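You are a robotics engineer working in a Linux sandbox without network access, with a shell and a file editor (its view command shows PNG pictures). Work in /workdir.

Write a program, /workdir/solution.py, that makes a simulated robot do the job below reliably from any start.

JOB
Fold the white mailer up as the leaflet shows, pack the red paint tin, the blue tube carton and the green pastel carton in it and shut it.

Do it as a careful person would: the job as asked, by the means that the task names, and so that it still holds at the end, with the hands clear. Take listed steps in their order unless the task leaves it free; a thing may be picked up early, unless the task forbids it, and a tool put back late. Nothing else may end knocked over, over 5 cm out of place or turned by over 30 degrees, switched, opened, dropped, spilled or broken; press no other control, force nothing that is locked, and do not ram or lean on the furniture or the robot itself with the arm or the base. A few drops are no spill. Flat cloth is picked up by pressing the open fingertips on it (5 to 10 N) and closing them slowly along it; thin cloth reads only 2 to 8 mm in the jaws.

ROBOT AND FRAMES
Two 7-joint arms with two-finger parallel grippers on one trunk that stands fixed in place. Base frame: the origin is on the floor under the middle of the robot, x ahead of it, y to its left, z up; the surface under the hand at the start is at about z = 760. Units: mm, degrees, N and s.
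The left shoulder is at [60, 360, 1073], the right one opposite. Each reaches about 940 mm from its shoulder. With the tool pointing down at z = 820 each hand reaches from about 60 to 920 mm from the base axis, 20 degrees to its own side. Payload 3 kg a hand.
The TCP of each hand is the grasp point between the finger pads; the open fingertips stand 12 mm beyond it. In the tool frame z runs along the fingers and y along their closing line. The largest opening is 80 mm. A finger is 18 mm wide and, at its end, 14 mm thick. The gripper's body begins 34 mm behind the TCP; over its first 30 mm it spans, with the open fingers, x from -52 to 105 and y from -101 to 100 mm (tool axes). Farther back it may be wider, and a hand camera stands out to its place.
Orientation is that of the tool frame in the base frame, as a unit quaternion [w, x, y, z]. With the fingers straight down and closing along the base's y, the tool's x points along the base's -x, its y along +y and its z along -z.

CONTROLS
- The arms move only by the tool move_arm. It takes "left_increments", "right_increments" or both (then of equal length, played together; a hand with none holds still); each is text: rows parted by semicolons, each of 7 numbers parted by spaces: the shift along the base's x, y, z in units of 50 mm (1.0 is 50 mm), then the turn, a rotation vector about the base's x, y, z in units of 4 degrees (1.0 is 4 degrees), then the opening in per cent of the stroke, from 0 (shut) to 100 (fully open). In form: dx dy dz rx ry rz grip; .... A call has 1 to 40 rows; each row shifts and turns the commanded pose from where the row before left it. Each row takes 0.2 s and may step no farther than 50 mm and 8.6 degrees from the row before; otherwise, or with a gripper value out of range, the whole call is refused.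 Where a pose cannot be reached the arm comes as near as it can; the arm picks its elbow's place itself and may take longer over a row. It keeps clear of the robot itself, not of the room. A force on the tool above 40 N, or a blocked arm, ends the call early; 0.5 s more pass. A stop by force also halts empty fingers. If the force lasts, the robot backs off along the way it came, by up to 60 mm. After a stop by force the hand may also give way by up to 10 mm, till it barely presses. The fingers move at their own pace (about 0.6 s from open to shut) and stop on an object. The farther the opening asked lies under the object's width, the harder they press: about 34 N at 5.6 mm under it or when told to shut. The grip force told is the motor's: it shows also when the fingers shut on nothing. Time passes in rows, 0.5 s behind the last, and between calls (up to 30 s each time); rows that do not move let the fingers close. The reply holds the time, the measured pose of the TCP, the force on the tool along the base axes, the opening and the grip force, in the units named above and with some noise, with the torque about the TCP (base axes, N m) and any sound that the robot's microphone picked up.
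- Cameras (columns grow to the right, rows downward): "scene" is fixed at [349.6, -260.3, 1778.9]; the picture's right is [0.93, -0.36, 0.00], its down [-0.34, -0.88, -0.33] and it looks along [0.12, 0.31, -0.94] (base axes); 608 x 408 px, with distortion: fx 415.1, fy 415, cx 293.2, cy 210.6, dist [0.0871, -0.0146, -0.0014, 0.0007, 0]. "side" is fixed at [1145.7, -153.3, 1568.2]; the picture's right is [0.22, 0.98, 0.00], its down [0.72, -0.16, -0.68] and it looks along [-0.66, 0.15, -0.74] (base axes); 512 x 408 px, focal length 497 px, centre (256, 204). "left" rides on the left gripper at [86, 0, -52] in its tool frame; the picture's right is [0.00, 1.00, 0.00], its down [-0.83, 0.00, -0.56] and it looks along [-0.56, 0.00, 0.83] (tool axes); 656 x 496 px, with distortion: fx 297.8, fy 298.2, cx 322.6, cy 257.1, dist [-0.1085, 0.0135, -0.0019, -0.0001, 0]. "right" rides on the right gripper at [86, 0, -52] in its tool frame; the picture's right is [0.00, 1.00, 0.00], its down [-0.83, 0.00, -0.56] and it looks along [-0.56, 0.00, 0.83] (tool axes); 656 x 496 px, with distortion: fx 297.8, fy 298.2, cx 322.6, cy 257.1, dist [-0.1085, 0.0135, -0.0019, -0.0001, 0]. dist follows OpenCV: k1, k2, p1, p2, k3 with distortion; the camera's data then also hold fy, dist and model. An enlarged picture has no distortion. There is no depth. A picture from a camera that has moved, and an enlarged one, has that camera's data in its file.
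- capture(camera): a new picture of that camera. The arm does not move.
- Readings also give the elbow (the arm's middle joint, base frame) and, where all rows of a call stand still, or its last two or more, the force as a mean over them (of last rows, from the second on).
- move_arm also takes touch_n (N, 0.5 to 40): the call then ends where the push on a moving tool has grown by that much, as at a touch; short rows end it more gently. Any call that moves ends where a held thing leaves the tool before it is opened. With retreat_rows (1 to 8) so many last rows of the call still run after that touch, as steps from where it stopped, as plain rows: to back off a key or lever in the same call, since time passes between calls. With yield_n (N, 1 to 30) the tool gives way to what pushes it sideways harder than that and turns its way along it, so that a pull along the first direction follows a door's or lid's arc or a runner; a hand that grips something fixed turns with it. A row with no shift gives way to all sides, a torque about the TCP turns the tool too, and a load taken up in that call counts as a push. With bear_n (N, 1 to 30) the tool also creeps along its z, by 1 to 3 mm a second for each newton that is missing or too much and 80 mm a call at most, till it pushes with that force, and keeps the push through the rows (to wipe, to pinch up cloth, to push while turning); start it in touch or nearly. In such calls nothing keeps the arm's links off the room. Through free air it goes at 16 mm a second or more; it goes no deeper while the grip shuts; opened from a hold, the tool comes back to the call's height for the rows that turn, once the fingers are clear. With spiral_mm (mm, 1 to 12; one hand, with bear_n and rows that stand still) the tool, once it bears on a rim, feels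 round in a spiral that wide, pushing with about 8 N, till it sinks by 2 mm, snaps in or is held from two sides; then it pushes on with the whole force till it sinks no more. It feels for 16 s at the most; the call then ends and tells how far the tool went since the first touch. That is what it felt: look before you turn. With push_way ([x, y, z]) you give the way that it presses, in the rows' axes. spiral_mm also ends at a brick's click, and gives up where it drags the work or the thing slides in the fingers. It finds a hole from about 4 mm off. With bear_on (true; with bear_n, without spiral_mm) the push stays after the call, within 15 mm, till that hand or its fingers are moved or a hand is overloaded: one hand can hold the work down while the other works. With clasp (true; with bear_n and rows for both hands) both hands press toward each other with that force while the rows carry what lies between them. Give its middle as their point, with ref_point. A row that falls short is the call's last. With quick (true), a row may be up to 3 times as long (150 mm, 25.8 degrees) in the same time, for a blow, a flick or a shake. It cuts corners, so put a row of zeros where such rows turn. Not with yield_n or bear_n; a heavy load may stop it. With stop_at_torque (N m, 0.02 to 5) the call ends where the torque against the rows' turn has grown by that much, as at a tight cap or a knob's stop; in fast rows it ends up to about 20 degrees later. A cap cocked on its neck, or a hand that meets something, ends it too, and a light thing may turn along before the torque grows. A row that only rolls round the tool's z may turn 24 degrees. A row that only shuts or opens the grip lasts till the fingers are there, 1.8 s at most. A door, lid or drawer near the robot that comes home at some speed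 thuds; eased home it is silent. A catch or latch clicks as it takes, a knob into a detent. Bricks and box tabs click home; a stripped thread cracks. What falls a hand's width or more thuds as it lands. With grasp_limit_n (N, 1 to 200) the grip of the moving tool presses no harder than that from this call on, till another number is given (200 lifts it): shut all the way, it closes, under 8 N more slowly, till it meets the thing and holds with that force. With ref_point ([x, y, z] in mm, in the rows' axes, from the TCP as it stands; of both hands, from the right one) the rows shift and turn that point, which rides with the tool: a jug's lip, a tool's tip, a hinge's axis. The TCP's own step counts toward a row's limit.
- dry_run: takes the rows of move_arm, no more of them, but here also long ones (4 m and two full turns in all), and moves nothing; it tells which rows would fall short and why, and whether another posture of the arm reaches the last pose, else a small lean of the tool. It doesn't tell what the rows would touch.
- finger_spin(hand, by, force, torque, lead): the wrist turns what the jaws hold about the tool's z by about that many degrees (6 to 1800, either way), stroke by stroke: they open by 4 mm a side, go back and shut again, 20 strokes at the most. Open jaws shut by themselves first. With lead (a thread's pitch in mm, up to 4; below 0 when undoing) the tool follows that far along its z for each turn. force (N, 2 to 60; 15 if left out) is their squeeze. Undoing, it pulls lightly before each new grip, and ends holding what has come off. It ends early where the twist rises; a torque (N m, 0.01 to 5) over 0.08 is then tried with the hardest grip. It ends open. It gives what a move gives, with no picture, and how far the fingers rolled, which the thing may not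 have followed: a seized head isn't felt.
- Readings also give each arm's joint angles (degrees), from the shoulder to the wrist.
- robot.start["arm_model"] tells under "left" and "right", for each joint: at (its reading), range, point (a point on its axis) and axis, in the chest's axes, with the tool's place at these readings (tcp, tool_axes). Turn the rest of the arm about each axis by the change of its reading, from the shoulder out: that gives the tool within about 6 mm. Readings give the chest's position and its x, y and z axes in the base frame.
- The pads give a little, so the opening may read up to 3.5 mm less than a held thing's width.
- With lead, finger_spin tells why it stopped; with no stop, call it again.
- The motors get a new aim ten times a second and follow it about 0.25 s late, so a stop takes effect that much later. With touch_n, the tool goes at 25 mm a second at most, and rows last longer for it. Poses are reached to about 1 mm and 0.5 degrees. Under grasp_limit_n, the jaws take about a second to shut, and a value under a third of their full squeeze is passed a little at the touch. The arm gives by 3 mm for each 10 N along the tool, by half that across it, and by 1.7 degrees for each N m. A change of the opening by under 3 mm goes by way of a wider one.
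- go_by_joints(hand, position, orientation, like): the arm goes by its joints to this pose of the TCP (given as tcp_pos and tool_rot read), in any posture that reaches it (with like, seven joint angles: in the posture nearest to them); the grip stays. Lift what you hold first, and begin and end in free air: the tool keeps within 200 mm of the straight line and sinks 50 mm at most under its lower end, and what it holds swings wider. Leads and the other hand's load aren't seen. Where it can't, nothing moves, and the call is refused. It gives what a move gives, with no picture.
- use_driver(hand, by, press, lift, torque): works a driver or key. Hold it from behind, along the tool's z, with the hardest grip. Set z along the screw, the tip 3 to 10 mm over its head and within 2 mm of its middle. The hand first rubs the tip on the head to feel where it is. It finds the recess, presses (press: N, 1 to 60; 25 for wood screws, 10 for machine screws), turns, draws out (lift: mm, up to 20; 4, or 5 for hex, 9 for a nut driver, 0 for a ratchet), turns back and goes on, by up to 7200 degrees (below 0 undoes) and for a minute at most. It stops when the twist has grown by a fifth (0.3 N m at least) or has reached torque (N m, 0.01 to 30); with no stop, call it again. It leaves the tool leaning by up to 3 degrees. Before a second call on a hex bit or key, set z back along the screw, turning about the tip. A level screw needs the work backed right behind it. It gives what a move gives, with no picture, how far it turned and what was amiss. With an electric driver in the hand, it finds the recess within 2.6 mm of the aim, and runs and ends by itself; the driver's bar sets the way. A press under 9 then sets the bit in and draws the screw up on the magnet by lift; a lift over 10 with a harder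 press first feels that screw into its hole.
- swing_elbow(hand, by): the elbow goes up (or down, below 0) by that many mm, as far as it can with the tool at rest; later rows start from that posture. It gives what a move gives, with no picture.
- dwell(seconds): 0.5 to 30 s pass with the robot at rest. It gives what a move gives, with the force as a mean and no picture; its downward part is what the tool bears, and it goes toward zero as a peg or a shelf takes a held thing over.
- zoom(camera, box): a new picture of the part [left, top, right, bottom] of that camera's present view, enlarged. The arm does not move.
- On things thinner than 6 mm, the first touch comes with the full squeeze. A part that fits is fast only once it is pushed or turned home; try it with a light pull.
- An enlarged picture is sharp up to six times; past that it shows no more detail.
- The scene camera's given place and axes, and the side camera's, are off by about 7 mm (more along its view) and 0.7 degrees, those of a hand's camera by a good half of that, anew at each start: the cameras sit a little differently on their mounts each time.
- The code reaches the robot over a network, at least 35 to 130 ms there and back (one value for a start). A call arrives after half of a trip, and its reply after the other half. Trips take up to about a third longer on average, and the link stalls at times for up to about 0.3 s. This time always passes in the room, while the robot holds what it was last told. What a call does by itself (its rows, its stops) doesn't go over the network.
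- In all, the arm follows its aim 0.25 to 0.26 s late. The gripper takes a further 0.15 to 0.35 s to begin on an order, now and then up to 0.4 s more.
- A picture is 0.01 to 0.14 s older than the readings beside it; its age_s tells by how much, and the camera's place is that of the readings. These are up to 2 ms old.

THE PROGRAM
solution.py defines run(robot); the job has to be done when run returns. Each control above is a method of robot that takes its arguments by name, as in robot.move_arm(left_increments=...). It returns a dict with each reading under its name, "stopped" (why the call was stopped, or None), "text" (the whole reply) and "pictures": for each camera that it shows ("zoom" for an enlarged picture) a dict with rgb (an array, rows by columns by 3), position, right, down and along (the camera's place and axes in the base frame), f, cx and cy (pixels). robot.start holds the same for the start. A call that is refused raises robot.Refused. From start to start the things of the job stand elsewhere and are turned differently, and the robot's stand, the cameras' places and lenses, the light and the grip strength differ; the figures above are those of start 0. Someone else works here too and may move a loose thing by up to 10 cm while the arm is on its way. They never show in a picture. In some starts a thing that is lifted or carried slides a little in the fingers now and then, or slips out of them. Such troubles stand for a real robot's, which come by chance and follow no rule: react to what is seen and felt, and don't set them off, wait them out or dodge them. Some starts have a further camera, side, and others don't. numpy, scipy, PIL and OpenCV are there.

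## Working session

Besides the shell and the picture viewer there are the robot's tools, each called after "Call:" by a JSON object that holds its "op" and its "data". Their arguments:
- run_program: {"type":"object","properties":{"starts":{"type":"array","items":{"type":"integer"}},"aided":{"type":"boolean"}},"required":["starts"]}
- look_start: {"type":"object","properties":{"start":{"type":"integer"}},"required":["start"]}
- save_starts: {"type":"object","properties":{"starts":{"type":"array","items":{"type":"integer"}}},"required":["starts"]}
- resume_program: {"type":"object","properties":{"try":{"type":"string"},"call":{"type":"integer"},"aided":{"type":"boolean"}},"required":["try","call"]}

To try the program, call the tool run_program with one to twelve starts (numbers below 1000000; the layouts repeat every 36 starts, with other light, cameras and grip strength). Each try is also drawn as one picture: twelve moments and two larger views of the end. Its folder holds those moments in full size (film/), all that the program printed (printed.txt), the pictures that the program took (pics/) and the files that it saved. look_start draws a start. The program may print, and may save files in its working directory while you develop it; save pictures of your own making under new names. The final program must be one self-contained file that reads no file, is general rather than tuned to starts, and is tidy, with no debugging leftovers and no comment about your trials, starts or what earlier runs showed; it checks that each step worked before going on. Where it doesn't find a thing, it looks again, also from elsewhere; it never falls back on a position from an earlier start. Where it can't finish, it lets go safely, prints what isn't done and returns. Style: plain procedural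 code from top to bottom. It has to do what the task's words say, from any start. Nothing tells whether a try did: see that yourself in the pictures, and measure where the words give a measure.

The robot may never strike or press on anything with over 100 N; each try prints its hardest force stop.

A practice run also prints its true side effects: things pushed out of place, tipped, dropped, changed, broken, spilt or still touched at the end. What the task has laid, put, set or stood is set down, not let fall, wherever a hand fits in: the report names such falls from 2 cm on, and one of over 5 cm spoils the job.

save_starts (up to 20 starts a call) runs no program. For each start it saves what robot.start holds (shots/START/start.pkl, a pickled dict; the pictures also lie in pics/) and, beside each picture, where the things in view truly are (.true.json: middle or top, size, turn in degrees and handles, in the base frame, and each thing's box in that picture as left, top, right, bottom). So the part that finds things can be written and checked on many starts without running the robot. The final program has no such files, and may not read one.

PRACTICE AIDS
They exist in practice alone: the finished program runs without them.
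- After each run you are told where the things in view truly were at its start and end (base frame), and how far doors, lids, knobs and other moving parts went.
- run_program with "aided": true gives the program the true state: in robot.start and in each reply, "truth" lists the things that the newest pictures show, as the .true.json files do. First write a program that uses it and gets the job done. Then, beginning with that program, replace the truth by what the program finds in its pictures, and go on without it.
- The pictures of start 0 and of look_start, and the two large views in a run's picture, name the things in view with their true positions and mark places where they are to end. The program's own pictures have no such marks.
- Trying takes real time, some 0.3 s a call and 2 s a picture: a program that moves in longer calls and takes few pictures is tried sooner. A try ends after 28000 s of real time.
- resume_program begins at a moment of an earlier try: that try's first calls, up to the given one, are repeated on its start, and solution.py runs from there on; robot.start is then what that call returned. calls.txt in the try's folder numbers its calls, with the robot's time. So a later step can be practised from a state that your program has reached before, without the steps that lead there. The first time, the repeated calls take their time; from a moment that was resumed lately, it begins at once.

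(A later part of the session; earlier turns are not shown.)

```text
truly, parts that move: white mailer left inner wall turns from 90 (shut) to 0 (open) degrees: -0 at the start, -0 to 103.3 on the way, 90.8 at the end; white mailer right inner wall turns from 90 (shut) to 0 (open) degrees: -0 at the start, -0 to 109.1 on the way, 91.4 at the end; white mailer left wall top turns from 90 (shut) to 0 (open) degrees: -0 at the start, -0.6 to 99.3 on the way, 88.5 at the end; white mailer left back ear turns from 90 (shut) to 0 (open) degrees: 0 at the start, -39 to 156.7 on the way, 89.5 at the end; white mailer right front ear turns from 90 (shut) to 0 (open) degrees: -0 at the start, -5.5 to 157.9 on the way, 89.5 at the end; white mailer right wall top turns from 90 (shut) to 0 (open) degrees: -0 at the start, -0.1 to 98.9 on the way, 87.9 at the end; white mailer left outer wall turns from 90 (shut) to 0 (open) degrees: -0 at the start, -0.8 to 90.4 on the way, 89.5 at the end; white mailer left lid wing turns from 90 (shut) to 0 (open) degrees: 0 at the start, 0 to 162.6 on the way, 95.5 at the end
Moving the blue tube carton aside: what the hand held slipped out
Packing the green pastel carton: what the hand held slipped out
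The mailer is folded, packed and shut.

start 320: the program ran to its end; ended at 940 s after 491 calls; force stops 0; side effects: none; picture: runs/040_start320/film.png
truly, at the start (base frame, mm): white mailer middle [592.0, 97.0, 762.0], turned -57.0 degrees; red paint tin middle [595.0, 409.0, 769.0], turned 113.0 degrees; white mailer inside top [596.0, 100.0, 764.0], turned -57.0 degrees; blue tube carton middle [577.0, -152.0, 768.0], turned -111.0 degrees; green pastel carton middle [686.0, -282.0, 768.0], turned 101.0 degrees; white mailer left inner wall middle [492.0, 251.0, 762.0], turned to 0.0 degrees (shut 90.0, open 0.0); white mailer left wall top middle [510.0, 224.0, 762.0], turned to 0.0 degrees (shut 90.0, open 0.0); white mailer left outer wall middle [528.0, 196.0, 762.0], turned to 0.0 degrees (shut 90.0, open 0.0); white mailer left front ear middle [464.0, 143.0, 761.0], turned to 0.0 degrees (shut 90.0, open 0.0); white mailer left back ear middle [602.0, 233.0, 762.0], turned to 0.0 degrees (shut 90.0, open 0.0); white mailer right inner wall middle [693.0, -56.0, 763.0], turned to -0.0 degrees (shut 90.0, open 0.0); white mailer right wall top middle [675.0, -29.0, 763.0], turned to -0.0 degrees (shut 90.0, open 0.0); white mailer right front ear middle [583.0, -38.0, 762.0], turned to -0.0 degrees (shut 90.0, open 0.0); white mailer right outer wall middle [657.0, -1.0, 763.0], turned to -0.0 degrees (shut 90.0, open 0.0); white mailer front wall middle [523.0, 52.0, 762.0], turned to 0.0 degrees (shut 90.0, open 0.0); white mailer left lid wing middle [677.0, 271.0, 763.0], turned to -0.0 degrees (shut 90.0, open 0.0)
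truly, at the end (base frame, mm): white mailer middle [608.0, 79.0, 761.0], turned -91.0 degrees; red paint tin middle [620.0, 83.0, 772.0], turned 89.0 degrees; white mailer inside top [612.0, 79.0, 763.0], turned -91.0 degrees; blue tube carton middle [620.0, 79.0, 789.0], turned -91.0 degrees; green pastel carton middle [621.0, 79.0, 806.0], turned 89.0 degrees; white mailer right wall top middle [607.0, -6.0, 821.0], turned to 87.7 degrees (shut 90.0, open 0.0); white mailer left wall top middle [609.0, 164.0, 821.0], turned to 88.0 degrees (shut 90.0, open 0.0); white mailer left front ear middle [579.0, 165.0, 790.0], turned to 89.6 degrees (shut 90.0, open 0.0); white mailer right outer wall middle [607.0, -10.0, 791.0], turned to 89.5 degrees (shut 90.0, open 0.0); white mailer left outer wall middle [609.0, 168.0, 791.0], turned to 89.5 degrees (shut 90.0, open 0.0); white mailer right inner wall middle [607.0, -2.0, 792.0], turned to 91.6 degrees (shut 90.0, open 0.0); white mailer right lid wing middle [608.0, 4.0, 797.0], turned to 96.4 degrees (shut 90.0, open 0.0); white mailer left inner wall middle [609.0, 160.0, 792.0], turned to 91.3 degrees (shut 90.0, open 0.0); white mailer left lid wing middle [610.0, 154.0, 797.0], turned to 96.5 degrees (shut 90.0, open 0.0); white mailer right back ear middle [636.0, -7.0, 789.0], turned to 89.5 degrees (shut 90.0, open 0.0); white mailer left back ear middle [639.0, 164.0, 789.0], turned to 89.5 degrees (shut 90.0, open 0.0)
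truly, parts that move: white mailer left inner wall turns from 90 (shut) to 0 (open) degrees: 0 at the start, 0 to 109.7 on the way, 91.3 at the end; white mailer left wall top turns from 90 (shut) to 0 (open) degrees: 0 at the start, -0.6 to 99 on the way, 88 at the end; white mailer left outer wall turns from 90 (shut) to 0 (open) degrees: 0 at the start, -0.6 to 90.5 on the way, 89.5 at the end; white mailer left front ear turns from 90 (shut) to 0 (open) degrees: 0 at the start, -9.5 to 159.6 on the way, 89.6 at the end; white mailer left back ear turns from 90 (shut) to 0 (open) degrees: 0 at the start, -28.7 to 159.5 on the way, 89.5 at the end; white mailer right inner wall turns from 90 (shut) to 0 (open) degrees: -0 at the start, -0 to 110.1 on the way, 91.6 at the end; white mailer right wall top turns from 90 (shut) to 0 (open) degrees: -0 at the start, -0.1 to 98.9 on the way, 87.7 at the end; white mailer right front ear turns from 90 (shut) to 0 (open) degrees: -0 at the start, -9.5 to 154.4 on the way, 89.5 at the end
The mailer is folded, packed and shut.

start 358: the program ran to its end; ended at 938 s after 472 calls; force stops 0; side effects: none; picture: runs/040_start358/film.png
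truly, at the start (base frame, mm): white mailer middle [609.0, -60.0, 762.0], turned -65.0 degrees; red paint tin middle [640.0, 210.0, 769.0], turned 37.0 degrees; white mailer inside top [613.0, -58.0, 764.0], turned -65.0 degrees; blue tube carton middle [624.0, -403.0, 768.0], turned -139.0 degrees; green pastel carton middle [640.0, -499.0, 768.0], turned -38.0 degrees; white mailer left front ear middle [489.0, 5.0, 762.0], turned to 0.0 degrees (shut 90.0, open 0.0); white mailer left wall top middle [546.0, 77.0, 762.0], turned to 0.0 degrees (shut 90.0, open 0.0); white mailer left inner wall middle [533.0, 107.0, 762.0], turned to 0.0 degrees (shut 90.0, open 0.0); white mailer left outer wall middle [560.0, 47.0, 762.0], turned to -0.0 degrees (shut 90.0, open 0.0); white mailer left back ear middle [639.0, 73.0, 763.0], turned to 0.0 degrees (shut 90.0, open 0.0); white mailer front wall middle [534.0, -95.0, 762.0], turned to 0.0 degrees (shut 90.0, open 0.0); white mailer right front ear middle [580.0, -193.0, 762.0], turned to -0.0 degrees (shut 90.0, open 0.0); white mailer back wall middle [685.0, -25.0, 763.0], turned to 0.0 degrees (shut 90.0, open 0.0); white mailer left lid wing middle [719.0, 99.0, 763.0], turned to 0.0 degrees (shut 90.0, open 0.0); white mailer right inner wall middle [685.0, -226.0, 763.0], turned to -0.0 degrees (shut 90.0, open 0.0); white mailer right wall top middle [672.0, -197.0, 763.0], turned to -0.0 degrees (shut 90.0, open 0.0)
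truly, at the end (base frame, mm): white mailer middle [595.0, 80.0, 761.0], turned -89.0 degrees; red paint tin middle [608.0, 83.0, 772.0], turned -89.0 degrees; white mailer inside top [599.0, 80.0, 763.0], turned -89.0 degrees; blue tube carton middle [607.0, 80.0, 789.0], turned -89.0 degrees; green pastel carton middle [608.0, 81.0, 806.0], turned -89.0 degrees; white mailer left wall top middle [594.0, 165.0, 821.0], turned to 89.3 degrees (shut 90.0, open 0.0); white mailer right wall top middle [596.0, -5.0, 821.0], turned to 87.8 degrees (shut 90.0, open 0.0); white mailer right front ear middle [565.0, -6.0, 790.0], turned to 89.5 degrees (shut 90.0, open 0.0); white mailer left front ear middle [563.0, 165.0, 790.0], turned to 89.5 degrees (shut 90.0, open 0.0); white mailer left outer wall middle [593.0, 168.0, 791.0], turned to 89.5 degrees (shut 90.0, open 0.0); white mailer right outer wall middle [596.0, -9.0, 791.0], turned to 89.5 degrees (shut 90.0, open 0.0); white mailer left inner wall middle [594.0, 161.0, 792.0], turned to 90.0 degrees (shut 90.0, open 0.0); white mailer right inner wall middle [596.0, -1.0, 792.0], turned to 91.5 degrees (shut 90.0, open 0.0); white mailer left lid wing middle [594.0, 155.0, 797.0], turned to 95.9 degrees (shut 90.0, open 0.0); white mailer right lid wing middle [596.0, 5.0, 797.0], turned to 96.5 degrees (shut 90.0, open 0.0); white mailer left back ear middle [623.0, 165.0, 789.0], turned to 89.5 degrees (shut 90.0, open 0.0)
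truly, parts that move: white mailer left front ear turns from 90 (shut) to 0 (open) degrees: 0 at the start, -8.8 to 159 on the way, 89.5 at the end; white mailer left wall top turns from 90 (shut) to 0 (open) degrees: 0 at the start, -0.6 to 99.2 on the way, 89.3 at the end; white mailer left inner wall turns from 90 (shut) to 0 (open) degrees: 0 at the start, 0 to 100.9 on the way, 90 at the end; white mailer left outer wall turns from 90 (shut) to 0 (open) degrees: -0 at the start, -1 to 90.5 on the way, 89.5 at the end; white mailer left back ear turns from 90 (shut) to 0 (open) degrees: 0 at the start, -38.9 to 161.3 on the way, 89.5 at the end; white mailer front wall turns from 90 (shut) to 0 (open) degrees: 0 at the start, 0 to 139.1 on the way, 89.1 at the end; white mailer right front ear turns from 90 (shut) to 0 (open) degrees: -0 at the start, -8.8 to 156.9 on the way, 89.5 at the end; white mailer back wall turns from 90 (shut) to 0 (open) degrees: 0 at the start, 0 to 150.8 on the way, 91.3 at the end
The mailer is folded, packed and shut.

start 406: the program ran to its end; ended at 947 s after 490 calls; force stops 0; side effects: none; picture: runs/040_start406/film.png
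truly, at the start (base frame, mm): white mailer middle [526.0, 62.0, 762.0], turned -95.0 degrees; red paint tin middle [585.0, 387.0, 769.0], turned 145.0 degrees; white mailer inside top [530.0, 61.0, 764.0], turned -95.0 degrees; blue tube carton middle [496.0, -300.0, 768.0], turned -87.0 degrees; green pastel carton middle [593.0, -251.0, 768.0], turned 107.0 degrees; white mailer left outer wall middle [537.0, 179.0, 762.0], turned to -0.0 degrees (shut 90.0, open 0.0); white mailer left wall top middle [540.0, 212.0, 762.0], turned to -0.0 degrees (shut 90.0, open 0.0); white mailer left front ear middle [454.0, 178.0, 762.0], turned to -0.0 degrees (shut 90.0, open 0.0); white mailer left inner wall middle [543.0, 244.0, 763.0], turned to -0.0 degrees (shut 90.0, open 0.0); white mailer left back ear middle [618.0, 162.0, 763.0], turned to 0.0 degrees (shut 90.0, open 0.0); white mailer front wall middle [443.0, 70.0, 762.0], turned to 0.1 degrees (shut 90.0, open 0.0); white mailer back wall middle [609.0, 54.0, 763.0], turned to 0.1 degrees (shut 90.0, open 0.0); white mailer right inner wall middle [508.0, -121.0, 762.0], turned to -0.0 degrees (shut 90.0, open 0.0); white mailer left lid wing middle [700.0, 144.0, 764.0], turned to 0.0 degrees (shut 90.0, open 0.0); watercolour set lid middle [785.0, -325.0, 779.0], turned to -0.0 degrees (shut 0.0, open 184.0); white mailer right wall top middle [511.0, -89.0, 762.0], turned to -0.0 degrees (shut 90.0, open 0.0)
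truly, at the end (base frame, mm): white mailer middle [596.0, 77.0, 761.0], turned -91.0 degrees; red paint tin middle [610.0, 76.0, 772.0], turned 90.0 degrees; white mailer inside top [600.0, 77.0, 763.0], turned -91.0 degrees; blue tube carton middle [608.0, 78.0, 789.0], turned -90.0 degrees; green pastel carton middle [607.0, 78.0, 806.0], turned 89.0 degrees; white mailer right wall top middle [595.0, -8.0, 821.0], turned to 88.7 degrees (shut 90.0, open 0.0); white mailer left wall top middle [597.0, 162.0, 821.0], turned to 89.2 degrees (shut 90.0, open 0.0); white mailer right front ear middle [564.0, -8.0, 790.0], turned to 89.5 degrees (shut 90.0, open 0.0); white mailer right outer wall middle [595.0, -12.0, 791.0], turned to 89.5 degrees (shut 90.0, open 0.0); white mailer left front ear middle [566.0, 162.0, 790.0], turned to 89.5 degrees (shut 90.0, open 0.0); white mailer right inner wall middle [595.0, -5.0, 792.0], turned to 90.6 degrees (shut 90.0, open 0.0); white mailer left outer wall middle [597.0, 165.0, 791.0], turned to 89.5 degrees (shut 90.0, open 0.0); white mailer right lid wing middle [596.0, 2.0, 797.0], turned to 96.5 degrees (shut 90.0, open 0.0); white mailer left inner wall middle [597.0, 158.0, 792.0], turned to 90.1 degrees (shut 90.0, open 0.0); white mailer left lid wing middle [598.0, 151.0, 797.0], turned to 96.4 degrees (shut 90.0, open 0.0); white mailer right back ear middle [625.0, -9.0, 789.0], turned to 89.5 degrees (shut 90.0, open 0.0)
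truly, parts that move: white mailer left outer wall turns from 90 (shut) to 0 (open) degrees: -0 at the start, -0.7 to 90.5 on the way, 89.5 at the end; white mailer left wall top turns from 90 (shut) to 0 (open) degrees: -0 at the start, -0.6 to 98.8 on the way, 89.2 at the end; white mailer left front ear turns from 90 (shut) to 0 (open) degrees: -0 at the start, -8.7 to 155.5 on the way, 89.5 at the end; white mailer left inner wall turns from 90 (shut) to 0 (open) degrees: -0 at the start, -0 to 102.9 on the way, 90.1 at the end; white mailer left back ear turns from 90 (shut) to 0 (open) degrees: 0 at the start, -38.8 to 165.1 on the way, 89.9 at the end; white mailer front wall turns from 90 (shut) to 0 (open) degrees: 0.1 at the start, 0.1 to 139.1 on the way, 89.1 at the end; white mailer back wall turns from 90 (shut) to 0 (open) degrees: 0.1 at the start, 0.1 to 150.9 on the way, 91.3 at the end; white mailer right inner wall turns from 90 (shut) to 0 (open) degrees: -0 at the start, -0 to 102.9 on the way, 90.6 at the end
The mailer is folded, packed and shut.

start 398: the program ran to its end; ended at 998 s after 523 calls; force stops 0; side effects: none; picture: runs/040_start398/film.png
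truly, at the start (base frame, mm): white mailer middle [528.0, -17.0, 763.0], turned -121.0 degrees; red paint tin middle [572.0, 269.0, 769.0], turned 0.0 degrees; white mailer inside top [531.0, -19.0, 764.0], turned -121.0 degrees; blue tube carton middle [578.0, -457.0, 768.0], turned -168.0 degrees; green pastel carton middle [555.0, -338.0, 768.0], turned 148.0 degrees; white mailer front wall middle [456.0, 26.0, 762.0], turned to 0.0 degrees (shut 90.0, open 0.0); white mailer left front ear middle [513.0, 119.0, 762.0], turned to -0.0 degrees (shut 90.0, open 0.0); white mailer left outer wall middle [588.0, 85.0, 763.0], turned to 0.0 degrees (shut 90.0, open 0.0); white mailer left wall top middle [605.0, 113.0, 763.0], turned to 0.0 degrees (shut 90.0, open 0.0); white mailer right front ear middle [402.0, -68.0, 762.0], turned to 0.0 degrees (shut 90.0, open 0.0); white mailer left inner wall middle [621.0, 141.0, 763.0], turned to 0.0 degrees (shut 90.0, open 0.0); white mailer back wall middle [600.0, -60.0, 763.0], turned to -0.0 degrees (shut 90.0, open 0.0); white mailer left back ear middle [654.0, 35.0, 763.0], turned to 0.0 degrees (shut 90.0, open 0.0); white mailer right outer wall middle [467.0, -118.0, 762.0], turned to 0.0 degrees (shut 90.0, open 0.0); white mailer right wall top middle [451.0, -146.0, 762.0], turned to 0.0 degrees (shut 90.0, open 0.0); white mailer right lid wing middle [620.0, -186.0, 763.0], turned to 0.0 degrees (shut 90.0, open 0.0)
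truly, at the end (base frame, mm): white mailer middle [590.0, 78.0, 761.0], turned -97.0 degrees; red paint tin middle [606.0, 80.0, 772.0], turned -96.0 degrees; white mailer inside top [594.0, 77.0, 763.0], turned -97.0 degrees; blue tube carton middle [605.0, 75.0, 789.0], turned -97.0 degrees; green pastel carton middle [605.0, 78.0, 806.0], turned -96.0 degrees; white mailer right wall top middle [580.0, -7.0, 821.0], turned to 88.0 degrees (shut 90.0, open 0.0); white mailer left wall top middle [600.0, 163.0, 821.0], turned to 88.2 degrees (shut 90.0, open 0.0); white mailer right outer wall middle [579.0, -10.0, 791.0], turned to 89.5 degrees (shut 90.0, open 0.0); white mailer left front ear middle [569.0, 166.0, 790.0], turned to 89.5 degrees (shut 90.0, open 0.0); white mailer right front ear middle [549.0, -3.0, 790.0], turned to 89.5 degrees (shut 90.0, open 0.0); white mailer right inner wall middle [580.0, -3.0, 792.0], turned to 91.3 degrees (shut 90.0, open 0.0); white mailer right lid wing middle [581.0, 3.0, 797.0], turned to 94.1 degrees (shut 90.0, open 0.0); white mailer left outer wall middle [600.0, 166.0, 791.0], turned to 89.5 degrees (shut 90.0, open 0.0); white mailer right back ear middle [609.0, -10.0, 789.0], turned to 89.5 degrees (shut 90.0, open 0.0); white mailer left inner wall middle [599.0, 159.0, 792.0], turned to 91.1 degrees (shut 90.0, open 0.0); white mailer left lid wing middle [599.0, 152.0, 797.0], turned to 96.5 degrees (shut 90.0, open 0.0)
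truly, parts that move: white mailer front wall turns from 90 (shut) to 0 (open) degrees: 0 at the start, 0 to 139.1 on the way, 89.1 at the end; white mailer left front ear turns from 90 (shut) to 0 (open) degrees: -0 at the start, -8.9 to 159.9 on the way, 89.5 at the end; white mailer left outer wall turns from 90 (shut) to 0 (open) degrees: 0 at the start, -0.9 to 90.5 on the way, 89.5 at the end; white mailer left wall top turns from 90 (shut) to 0 (open) degrees: 0 at the start, -0.6 to 98.8 on the way, 88.2 at the end; white mailer right front ear turns from 90 (shut) to 0 (open) degrees: 0 at the start, -8.9 to 164.9 on the way, 89.5 at the end; white mailer left inner wall turns from 90 (shut) to 0 (open) degrees: 0 at the start, -0.1 to 109.8 on the way, 91.1 at the end; white mailer back wall turns from 90 (shut) to 0 (open) degrees: -0 at the start, -0 to 148.8 on the way, 91.3 at the end; white mailer left back ear turns from 90 (shut) to 0 (open) degrees: 0 at the start, -30.5 to 161.1 on the way, 89.5 at the end
The mailer is folded, packed and shut.

start 443: the program ran to its end; ended at 989 s after 501 calls; force stops 0; side effects: none; picture: runs/040_start443/film.png
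truly, at the start (base frame, mm): white mailer middle [564.0, -32.0, 763.0], turned -100.0 degrees; red paint tin middle [497.0, 306.0, 769.0], turned -39.0 degrees; white mailer inside top [568.0, -33.0, 765.0], turned -100.0 degrees; blue tube carton middle [565.0, -315.0, 768.0], turned 154.0 degrees; green pastel carton middle [619.0, -230.0, 768.0], turned -17.0 degrees; white mailer right inner wall middle [531.0, -212.0, 763.0], turned to -0.0 degrees (shut 90.0, open 0.0); white mailer right wall top middle [537.0, -180.0, 763.0], turned to -0.0 degrees (shut 90.0, open 0.0); white mailer right outer wall middle [543.0, -148.0, 763.0], turned to -0.0 degrees (shut 90.0, open 0.0); white mailer right front ear middle [464.0, -124.0, 763.0], turned to -0.0 degrees (shut 90.0, open 0.0); white mailer right back ear middle [625.0, -154.0, 764.0], turned to -0.0 degrees (shut 90.0, open 0.0); white mailer left inner wall middle [597.0, 148.0, 763.0], turned to -0.0 degrees (shut 90.0, open 0.0); white mailer left wall top middle [591.0, 116.0, 763.0], turned to -0.0 degrees (shut 90.0, open 0.0); white mailer left front ear middle [503.0, 90.0, 763.0], turned to -0.0 degrees (shut 90.0, open 0.0); white mailer left outer wall middle [585.0, 84.0, 763.0], turned to -0.0 degrees (shut 90.0, open 0.0); white mailer left back ear middle [664.0, 60.0, 764.0], turned to 0.0 degrees (shut 90.0, open 0.0); white mailer front wall middle [482.0, -17.0, 763.0], turned to -0.0 degrees (shut 90.0, open 0.0)
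truly, at the end (base frame, mm): white mailer middle [599.0, 81.0, 761.0], turned -91.0 degrees; red paint tin middle [610.0, 82.0, 772.0], turned -92.0 degrees; white mailer inside top [603.0, 81.0, 763.0], turned -91.0 degrees; blue tube carton middle [612.0, 82.0, 789.0], turned -92.0 degrees; green pastel carton middle [613.0, 82.0, 806.0], turned 89.0 degrees; white mailer left wall top middle [601.0, 167.0, 821.0], turned to 88.6 degrees (shut 90.0, open 0.0); white mailer right wall top middle [598.0, -4.0, 821.0], turned to 87.8 degrees (shut 90.0, open 0.0); white mailer left front ear middle [571.0, 167.0, 790.0], turned to 89.5 degrees (shut 90.0, open 0.0); white mailer right front ear middle [567.0, -3.0, 790.0], turned to 89.5 degrees (shut 90.0, open 0.0); white mailer left outer wall middle [601.0, 170.0, 791.0], turned to 89.5 degrees (shut 90.0, open 0.0); white mailer right outer wall middle [598.0, -7.0, 791.0], turned to 89.5 degrees (shut 90.0, open 0.0); white mailer left inner wall middle [601.0, 163.0, 792.0], turned to 90.7 degrees (shut 90.0, open 0.0); white mailer right inner wall middle [598.0, 0.0, 792.0], turned to 91.5 degrees (shut 90.0, open 0.0); white mailer left lid wing middle [602.0, 156.0, 797.0], turned to 96.6 degrees (shut 90.0, open 0.0); white mailer right lid wing middle [598.0, 7.0, 797.0], turned to 96.3 degrees (shut 90.0, open 0.0); white mailer right back ear middle [627.0, -4.0, 789.0], turned to 89.5 degrees (shut 90.0, open 0.0)
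truly, parts that move: white mailer right inner wall turns from 90 (shut) to 0 (open) degrees: -0 at the start, -0 to 109.7 on the way, 91.5 at the end; white mailer right wall top turns from 90 (shut) to 0 (open) degrees: -0 at the start, -0.1 to 99 on the way, 87.8 at the end; white mailer right outer wall turns from 90 (shut) to 0 (open) degrees: -0 at the start, -1.7 to 90.5 on the way, 89.5 at the end; white mailer right front ear turns from 90 (shut) to 0 (open) degrees: -0 at the start, -9.8 to 158.2 on the way, 89.5 at the end; white mailer right back ear turns from 90 (shut) to 0 (open) degrees: -0 at the start, -38.8 to 168.1 on the way, 89.5 at the end; white mailer left inner wall turns from 90 (shut) to 0 (open) degrees: -0 at the start, -0 to 109.1 on the way, 90.7 at the end; white mailer left wall top turns from 90 (shut) to 0 (open) degrees: -0 at the start, -0.6 to 98.8 on the way, 88.6 at the end; white mailer left front ear turns from 90 (shut) to 0 (open) degrees: -0 at the start, -9.8 to 159.2 on the way, 89.5 at the end
The mailer is folded, packed and shut.

start 494: the program ran to its end; ended at 937 s after 469 calls; force stops 0; side effects: none; picture: runs/040_start494/film.png
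truly, at the start (base frame, mm): white mailer middle [609.0, 6.0, 763.0], turned -151.0 degrees; red paint tin middle [578.0, 418.0, 769.0], turned -71.0 degrees; white mailer inside top [611.0, 2.0, 764.0], turned -151.0 degrees; blue tube carton middle [500.0, -422.0, 768.0], turned -129.0 degrees; green pastel carton middle [619.0, -305.0, 768.0], turned 40.0 degrees; white mailer front wall middle [568.0, 78.0, 762.0], turned to 0.0 degrees (shut 90.0, open 0.0); white mailer left front ear middle [663.0, 131.0, 763.0], turned to -0.0 degrees (shut 90.0, open 0.0); white mailer right front ear middle [474.0, 24.0, 762.0], turned to 0.1 degrees (shut 90.0, open 0.0); white mailer left outer wall middle [712.0, 64.0, 764.0], turned to -0.0 degrees (shut 90.0, open 0.0); white mailer right lid wing middle [604.0, -187.0, 763.0], turned to -0.0 degrees (shut 90.0, open 0.0); white mailer left wall top middle [740.0, 80.0, 764.0], turned to -0.0 degrees (shut 90.0, open 0.0); white mailer right outer wall middle [506.0, -52.0, 762.0], turned to 0.2 degrees (shut 90.0, open 0.0); white mailer tuck flap middle [728.0, -207.0, 764.0], turned to 0.0 degrees (shut 90.0, open 0.0); white mailer left inner wall middle [768.0, 96.0, 764.0], turned to -0.0 degrees (shut 90.0, open 0.0); white mailer right wall top middle [477.0, -68.0, 762.0], turned to 0.0 degrees (shut 90.0, open 0.0); white mailer lid middle [690.0, -138.0, 763.0], turned to -0.0 degrees (shut 90.0, open 0.0)
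truly, at the end (base frame, mm): white mailer middle [613.0, 78.0, 761.0], turned -92.0 degrees; red paint tin middle [626.0, 80.0, 772.0], turned -92.0 degrees; white mailer inside top [617.0, 78.0, 763.0], turned -92.0 degrees; blue tube carton middle [626.0, 76.0, 789.0], turned -92.0 degrees; green pastel carton middle [627.0, 74.0, 806.0], turned 88.0 degrees; white mailer right wall top middle [609.0, -7.0, 821.0], turned to 87.8 degrees (shut 90.0, open 0.0); white mailer left wall top middle [616.0, 164.0, 821.0], turned to 88.9 degrees (shut 90.0, open 0.0); white mailer right front ear middle [579.0, -5.0, 790.0], turned to 89.5 degrees (shut 90.0, open 0.0); white mailer left front ear middle [585.0, 165.0, 790.0], turned to 89.8 degrees (shut 90.0, open 0.0); white mailer right outer wall middle [609.0, -10.0, 791.0], turned to 89.5 degrees (shut 90.0, open 0.0); white mailer left outer wall middle [616.0, 167.0, 791.0], turned to 89.5 degrees (shut 90.0, open 0.0); white mailer right inner wall middle [610.0, -3.0, 792.0], turned to 91.5 degrees (shut 90.0, open 0.0); white mailer right lid wing middle [611.0, 4.0, 797.0], turned to 96.6 degrees (shut 90.0, open 0.0); white mailer left inner wall middle [616.0, 160.0, 792.0], turned to 90.4 degrees (shut 90.0, open 0.0); white mailer left lid wing middle [616.0, 154.0, 797.0], turned to 94.8 degrees (shut 90.0, open 0.0); white mailer right back ear middle [639.0, -8.0, 789.0], turned to 89.5 degrees (shut 90.0, open 0.0)
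truly, parts that move: white mailer front wall turns from 90 (shut) to 0 (open) degrees: 0 at the start, 0 to 140.6 on the way, 89.1 at the end; white mailer left front ear turns from 90 (shut) to 0 (open) degrees: -0 at the start, -12 to 159.7 on the way, 89.8 at the end; white mailer right front ear turns from 90 (shut) to 0 (open) degrees: 0.1 at the start, -12 to 156.2 on the way, 89.5 at the end; white mailer left outer wall turns from 90 (shut) to 0 (open) degrees: -0 at the start, -2.6 to 90.5 on the way, 89.5 at the end; white mailer right lid wing turns from 90 (shut) to 0 (open) degrees: -0 at the start, -0.9 to 163 on the way, 96.6 at the end; white mailer left wall top turns from 90 (shut) to 0 (open) degrees: -0 at the start, -0.6 to 98.9 on the way, 88.9 at the end; white mailer right outer wall turns from 90 (shut) to 0 (open) degrees: 0.2 at the start, -0 to 90.4 on the way, 89.5 at the end; white mailer tuck flap turns from 90 (shut) to 0 (open) degrees: 0 at the start, 0 to 122.8 on the way, 88.4 at the end
The mailer is folded, packed and shut.

start 531: the program ran to its end; ended at 1012 s after 515 calls; force stops 0; side effects: none; picture: runs/040_start531/film.png
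truly, at the start (base frame, mm): white mailer middle [585.0, 0.0, 762.0], turned -82.0 degrees; red paint tin middle [506.0, 374.0, 769.0], turned -153.0 degrees; white mailer inside top [589.0, 0.0, 764.0], turned -82.0 degrees; blue tube carton middle [621.0, -275.0, 768.0], turned 155.0 degrees; green pastel carton middle [509.0, -214.0, 768.0], turned 173.0 degrees; white mailer right inner wall middle [609.0, -182.0, 763.0], turned to -0.0 degrees (shut 90.0, open 0.0); white mailer right wall top middle [605.0, -150.0, 763.0], turned to -0.0 degrees (shut 90.0, open 0.0); white mailer right front ear middle [518.0, -119.0, 762.0], turned to -0.0 degrees (shut 90.0, open 0.0); white mailer right outer wall middle [601.0, -117.0, 763.0], turned to -0.0 degrees (shut 90.0, open 0.0); white mailer right back ear middle [681.0, -97.0, 763.0], turned to 0.0 degrees (shut 90.0, open 0.0); white mailer left inner wall middle [561.0, 181.0, 762.0], turned to -0.0 degrees (shut 90.0, open 0.0); white mailer front wall middle [503.0, -11.0, 762.0], turned to 0.0 degrees (shut 90.0, open 0.0); white mailer left wall top middle [565.0, 149.0, 762.0], turned to -0.0 degrees (shut 90.0, open 0.0); white mailer left outer wall middle [570.0, 117.0, 762.0], turned to -0.0 degrees (shut 90.0, open 0.0); white mailer left back ear middle [652.0, 118.0, 763.0], turned to 0.0 degrees (shut 90.0, open 0.0); white mailer right lid wing middle [763.0, -76.0, 764.0], turned to -0.0 degrees (shut 90.0, open 0.0)
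truly, at the end (base frame, mm): white mailer middle [613.0, 80.0, 761.0], turned -91.0 degrees; red paint tin middle [625.0, 82.0, 772.0], turned 89.0 degrees; white mailer inside top [617.0, 80.0, 763.0], turned -91.0 degrees; blue tube carton middle [625.0, 77.0, 789.0], turned -92.0 degrees; green pastel carton middle [626.0, 79.0, 806.0], turned -91.0 degrees; white mailer right wall top middle [612.0, -6.0, 821.0], turned to 87.6 degrees (shut 90.0, open 0.0); white mailer left wall top middle [614.0, 165.0, 821.0], turned to 87.7 degrees (shut 90.0, open 0.0); white mailer left front ear middle [583.0, 165.0, 790.0], turned to 89.5 degrees (shut 90.0, open 0.0); white mailer right front ear middle [581.0, -5.0, 790.0], turned to 89.5 degrees (shut 90.0, open 0.0); white mailer right outer wall middle [612.0, -9.0, 791.0], turned to 89.5 degrees (shut 90.0, open 0.0); white mailer left outer wall middle [614.0, 168.0, 791.0], turned to 89.5 degrees (shut 90.0, open 0.0); white mailer right inner wall middle [612.0, -2.0, 792.0], turned to 91.7 degrees (shut 90.0, open 0.0); white mailer left inner wall middle [614.0, 161.0, 792.0], turned to 91.6 degrees (shut 90.0, open 0.0); white mailer right lid wing middle [613.0, 4.0, 797.0], turned to 93.7 degrees (shut 90.0, open 0.0); white mailer left lid wing middle [614.0, 154.0, 797.0], turned to 96.3 degrees (shut 90.0, open 0.0); white mailer right back ear middle [641.0, -6.0, 789.0], turned to 89.5 degrees (shut 90.0, open 0.0)
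truly, parts that move: white mailer right inner wall turns from 90 (shut) to 0 (open) degrees: -0 at the start, -0 to 109 on the way, 91.7 at the end; white mailer right wall top turns from 90 (shut) to 0 (open) degrees: -0 at the start, -0.1 to 98.8 on the way, 87.6 at the end; white mailer right front ear turns from 90 (shut) to 0 (open) degrees: -0 at the start, -8.8 to 157.5 on the way, 89.5 at the end; white mailer right outer wall turns from 90 (shut) to 0 (open) degrees: -0 at the start, -1 to 90.5 on the way, 89.5 at the end; white mailer right back ear turns from 90 (shut) to 0 (open) degrees: 0 at the start, -36.4 to 165 on the way, 89.5 at the end; white mailer left inner wall turns from 90 (shut) to 0 (open) degrees: -0 at the start, -0 to 109.2 on the way, 91.6 at the end; white mailer front wall turns from 90 (shut) to 0 (open) degrees: 0 at the start, 0 to 139.1 on the way, 89.1 at the end; white mailer left wall top turns from 90 (shut) to 0 (open) degrees: -0 at the start, -0.6 to 99.4 on the way, 87.7 at the end
Packing the green pastel carton: what the hand held slipped out
The mailer is folded, packed and shut.

start 540: the program ran to its end; ended at 945 s after 489 calls; force stops 0; side effects: none; picture: runs/040_start540/film.png
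truly, at the start (base frame, mm): white mailer middle [513.0, 66.0, 762.0], turned -82.0 degrees; red paint tin middle [487.0, 376.0, 769.0], turned -70.0 degrees; white mailer inside top [517.0, 67.0, 764.0], turned -82.0 degrees; blue tube carton middle [555.0, -341.0, 768.0], turned -64.0 degrees; green pastel carton middle [587.0, -187.0, 768.0], turned -100.0 degrees; white mailer left wall top middle [492.0, 216.0, 762.0], turned to -0.0 degrees (shut 90.0, open 0.0); white mailer left outer wall middle [497.0, 183.0, 762.0], turned to -0.0 degrees (shut 90.0, open 0.0); white mailer left back ear middle [579.0, 185.0, 763.0], turned to 0.0 degrees (shut 90.0, open 0.0); white mailer left inner wall middle [487.0, 247.0, 762.0], turned to -0.0 degrees (shut 90.0, open 0.0); watercolour set lid middle [784.0, -325.0, 779.0], turned to -0.0 degrees (shut 0.0, open 184.0); white mailer left front ear middle [417.0, 162.0, 762.0], turned to 0.0 degrees (shut 90.0, open 0.0); white mailer left lid wing middle [664.0, 187.0, 764.0], turned to 0.0 degrees (shut 90.0, open 0.0); white mailer back wall middle [596.0, 78.0, 763.0], turned to 0.0 degrees (shut 90.0, open 0.0); pocket watercolour set middle [785.0, -325.0, 768.0], turned -86.0 degrees; empty half pan middle [745.0, -435.0, 767.0], turned -108.0 degrees; white mailer front wall middle [431.0, 54.0, 762.0], turned to 0.0 degrees (shut 90.0, open 0.0)
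truly, at the end (base frame, mm): white mailer middle [579.0, 77.0, 761.0], turned -92.0 degrees; red paint tin middle [588.0, 77.0, 772.0], turned -93.0 degrees; white mailer inside top [583.0, 77.0, 763.0], turned -92.0 degrees; blue tube carton middle [589.0, 78.0, 789.0], turned 88.0 degrees; green pastel carton middle [589.0, 80.0, 806.0], turned -91.0 degrees; white mailer right wall top middle [577.0, -9.0, 821.0], turned to 88.3 degrees (shut 90.0, open 0.0); white mailer left wall top middle [582.0, 162.0, 821.0], turned to 88.2 degrees (shut 90.0, open 0.0); white mailer right outer wall middle [577.0, -12.0, 791.0], turned to 89.5 degrees (shut 90.0, open 0.0); white mailer right front ear middle [546.0, -8.0, 790.0], turned to 89.5 degrees (shut 90.0, open 0.0); white mailer left front ear middle [551.0, 163.0, 790.0], turned to 89.5 degrees (shut 90.0, open 0.0); white mailer right inner wall middle [577.0, -5.0, 792.0], turned to 91.0 degrees (shut 90.0, open 0.0); white mailer left outer wall middle [582.0, 165.0, 791.0], turned to 89.5 degrees (shut 90.0, open 0.0); white mailer right lid wing middle [578.0, 2.0, 797.0], turned to 95.7 degrees (shut 90.0, open 0.0); white mailer right back ear middle [606.0, -9.0, 789.0], turned to 89.5 degrees (shut 90.0, open 0.0); white mailer left inner wall middle [582.0, 158.0, 792.0], turned to 91.1 degrees (shut 90.0, open 0.0); white mailer left lid wing middle [582.0, 151.0, 797.0], turned to 96.4 degrees (shut 90.0, open 0.0)
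truly, parts that move: white mailer left wall top turns from 90 (shut) to 0 (open) degrees: -0 at the start, -0.7 to 98.9 on the way, 88.2 at the end; white mailer left outer wall turns from 90 (shut) to 0 (open) degrees: -0 at the start, -1.5 to 90.5 on the way, 89.5 at the end; white mailer left back ear turns from 90 (shut) to 0 (open) degrees: 0 at the start, -40.8 to 157.1 on the way, 89.5 at the end; white mailer left inner wall turns from 90 (shut) to 0 (open) degrees: -0 at the start, -0 to 109.2 on the way, 91.1 at the end; watercolour set lid turns from 0 (shut) to 184 (open) degrees: -0 at the start, -0 to -0 on the way, -0 at the end; white mailer left front ear turns from 90 (shut) to 0 (open) degrees: 0 at the start, -6.5 to 163.3 on the way, 89.5 at the end; white mailer left lid wing turns from 90 (shut) to 0 (open) degrees: 0 at the start, 0 to 163 on the way, 96.4 at the end; white mailer back wall turns from 90 (shut) to 0 (open) degrees: 0 at the start, 0 to 151.3 on the way, 91.3 at the end
The mailer is folded, packed and shut.

start 577: the program ran to its end; ended at 713 s after 367 calls; force stops 0; side effects: none; picture: runs/040_start577/film.png
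truly, at the start (base frame, mm): white mailer middle [452.0, 85.0, 762.0], turned -53.0 degrees; red paint tin middle [479.0, 394.0, 769.0], turned 157.0 degrees; white mailer inside top [455.0, 87.0, 764.0], turned -53.0 degrees; blue tube carton middle [404.0, -209.0, 768.0], turned -29.0 degrees; green pastel carton middle [550.0, -384.0, 768.0], turned 176.0 degrees; watercolour set lid middle [734.0, -325.0, 779.0], turned to -0.0 degrees (shut 0.0, open 184.0); pocket watercolour set middle [735.0, -325.0, 768.0], turned -86.0 degrees; white mailer left lid wing middle [525.0, 264.0, 763.0], turned to -0.0 degrees (shut 90.0, open 0.0); white mailer right inner wall middle [562.0, -61.0, 763.0], turned to 0.0 degrees (shut 90.0, open 0.0); white mailer tuck flap middle [647.0, 232.0, 764.0], turned to -0.0 degrees (shut 90.0, open 0.0); white mailer lid middle [584.0, 185.0, 763.0], turned to -0.0 degrees (shut 90.0, open 0.0); white mailer left back ear middle [452.0, 221.0, 762.0], turned to 0.0 degrees (shut 90.0, open 0.0); white mailer right wall top middle [543.0, -36.0, 763.0], turned to 0.0 degrees (shut 90.0, open 0.0); white mailer back wall middle [519.0, 135.0, 763.0], turned to 0.0 degrees (shut 90.0, open 0.0); empty half pan middle [695.0, -435.0, 767.0], turned -108.0 degrees; white mailer right outer wall middle [523.0, -9.0, 763.0], turned to 0.0 degrees (shut 90.0, open 0.0)
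truly, at the end (base frame, mm): white mailer middle [556.0, 77.0, 763.0], turned -89.0 degrees; red paint tin middle [488.0, 481.0, 769.0], turned 179.0 degrees; white mailer inside top [560.0, 77.0, 764.0], turned -89.0 degrees; blue tube carton middle [398.0, -399.0, 768.0], turned 0.0 degrees; green pastel carton middle [545.0, -401.0, 768.0], turned 180.0 degrees; white mailer right lid wing middle [627.0, -21.0, 874.0], turned to -0.0 degrees (shut 90.0, open 0.0); white mailer left lid wing middle [608.0, 169.0, 876.0], turned to 48.5 degrees (shut 90.0, open 0.0); white mailer left wall top middle [553.0, 202.0, 812.0], turned to 34.5 degrees (shut 90.0, open 0.0); white mailer left inner wall middle [553.0, 175.0, 826.0], turned to 73.6 degrees (shut 90.0, open 0.0); white mailer right inner wall middle [559.0, -106.0, 764.0], turned to 0.0 degrees (shut 90.0, open 0.0); white mailer right wall top middle [558.0, -74.0, 764.0], turned to 0.3 degrees (shut 90.0, open 0.0); white mailer left outer wall middle [553.0, 183.0, 786.0], turned to 51.9 degrees (shut 90.0, open 0.0); white mailer right front ear middle [521.0, -9.0, 794.0], turned to 89.3 degrees (shut 90.0, open 0.0); white mailer right outer wall middle [558.0, -41.0, 763.0], turned to 0.8 degrees (shut 90.0, open 0.0); white mailer left front ear middle [518.0, 161.0, 794.0], turned to 89.7 degrees (shut 90.0, open 0.0); white mailer right back ear middle [593.0, -5.0, 795.0], turned to 95.3 degrees (shut 90.0, open 0.0)
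truly, parts that move: watercolour set lid turns from 0 (shut) to 184 (open) degrees: -0 at the start, -0 to -0 on the way, -0 at the end; white mailer left lid wing turns from 90 (shut) to 0 (open) degrees: -0 at the start, -0 to 57.6 on the way, 48.5 at the end; white mailer right inner wall turns from 90 (shut) to 0 (open) degrees: 0 at the start, 0 to 0.3 on the way, 0 at the end; white mailer tuck flap turns from 90 (shut) to 0 (open) degrees: -0 at the start, -0 to 5.1 on the way, 1.3 at the end; white mailer lid turns from 90 (shut) to 0 (open) degrees: -0 at the start, -0 to 17.5 on the way, 4.6 at the end; white mailer left back ear turns from 90 (shut) to 0 (open) degrees: 0 at the start, -36.2 to 160.9 on the way, 86.9 at the end; white mailer right wall top turns from 90 (shut) to 0 (open) degrees: 0 at the start, -0.1 to 0.5 on the way, 0.3 at the end; white mailer back wall turns from 90 (shut) to 0 (open) degrees: 0 at the start, 0 to 150.1 on the way, 78.6 at the end
Stopped: could not roll the side wall in. Not done: fold the mailer up, pack it, shut it.
```

```bash
cd /workdir; ls runs | tail -15; ls runs/040_start577 | head; cat runs/040_start577/printed.txt; wc -l solution.py p?.py
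```

```text
039_start24
039_start4
039_start9
040_start205
040_start245
040_start282
040_start320
040_start358
040_start398
040_start406
040_start443
040_start494
040_start531
040_start540
040_start577
calls.txt
film
film.png
pics
printed.txt
solution.py
Stopped: could not roll the side wall in. Not done: fold the mailer up, pack it, shut it.
  1095 solution.py
   196 p0.py
   337 p1.py
   151 p2.py
   411 p3.py
  2190 total
```

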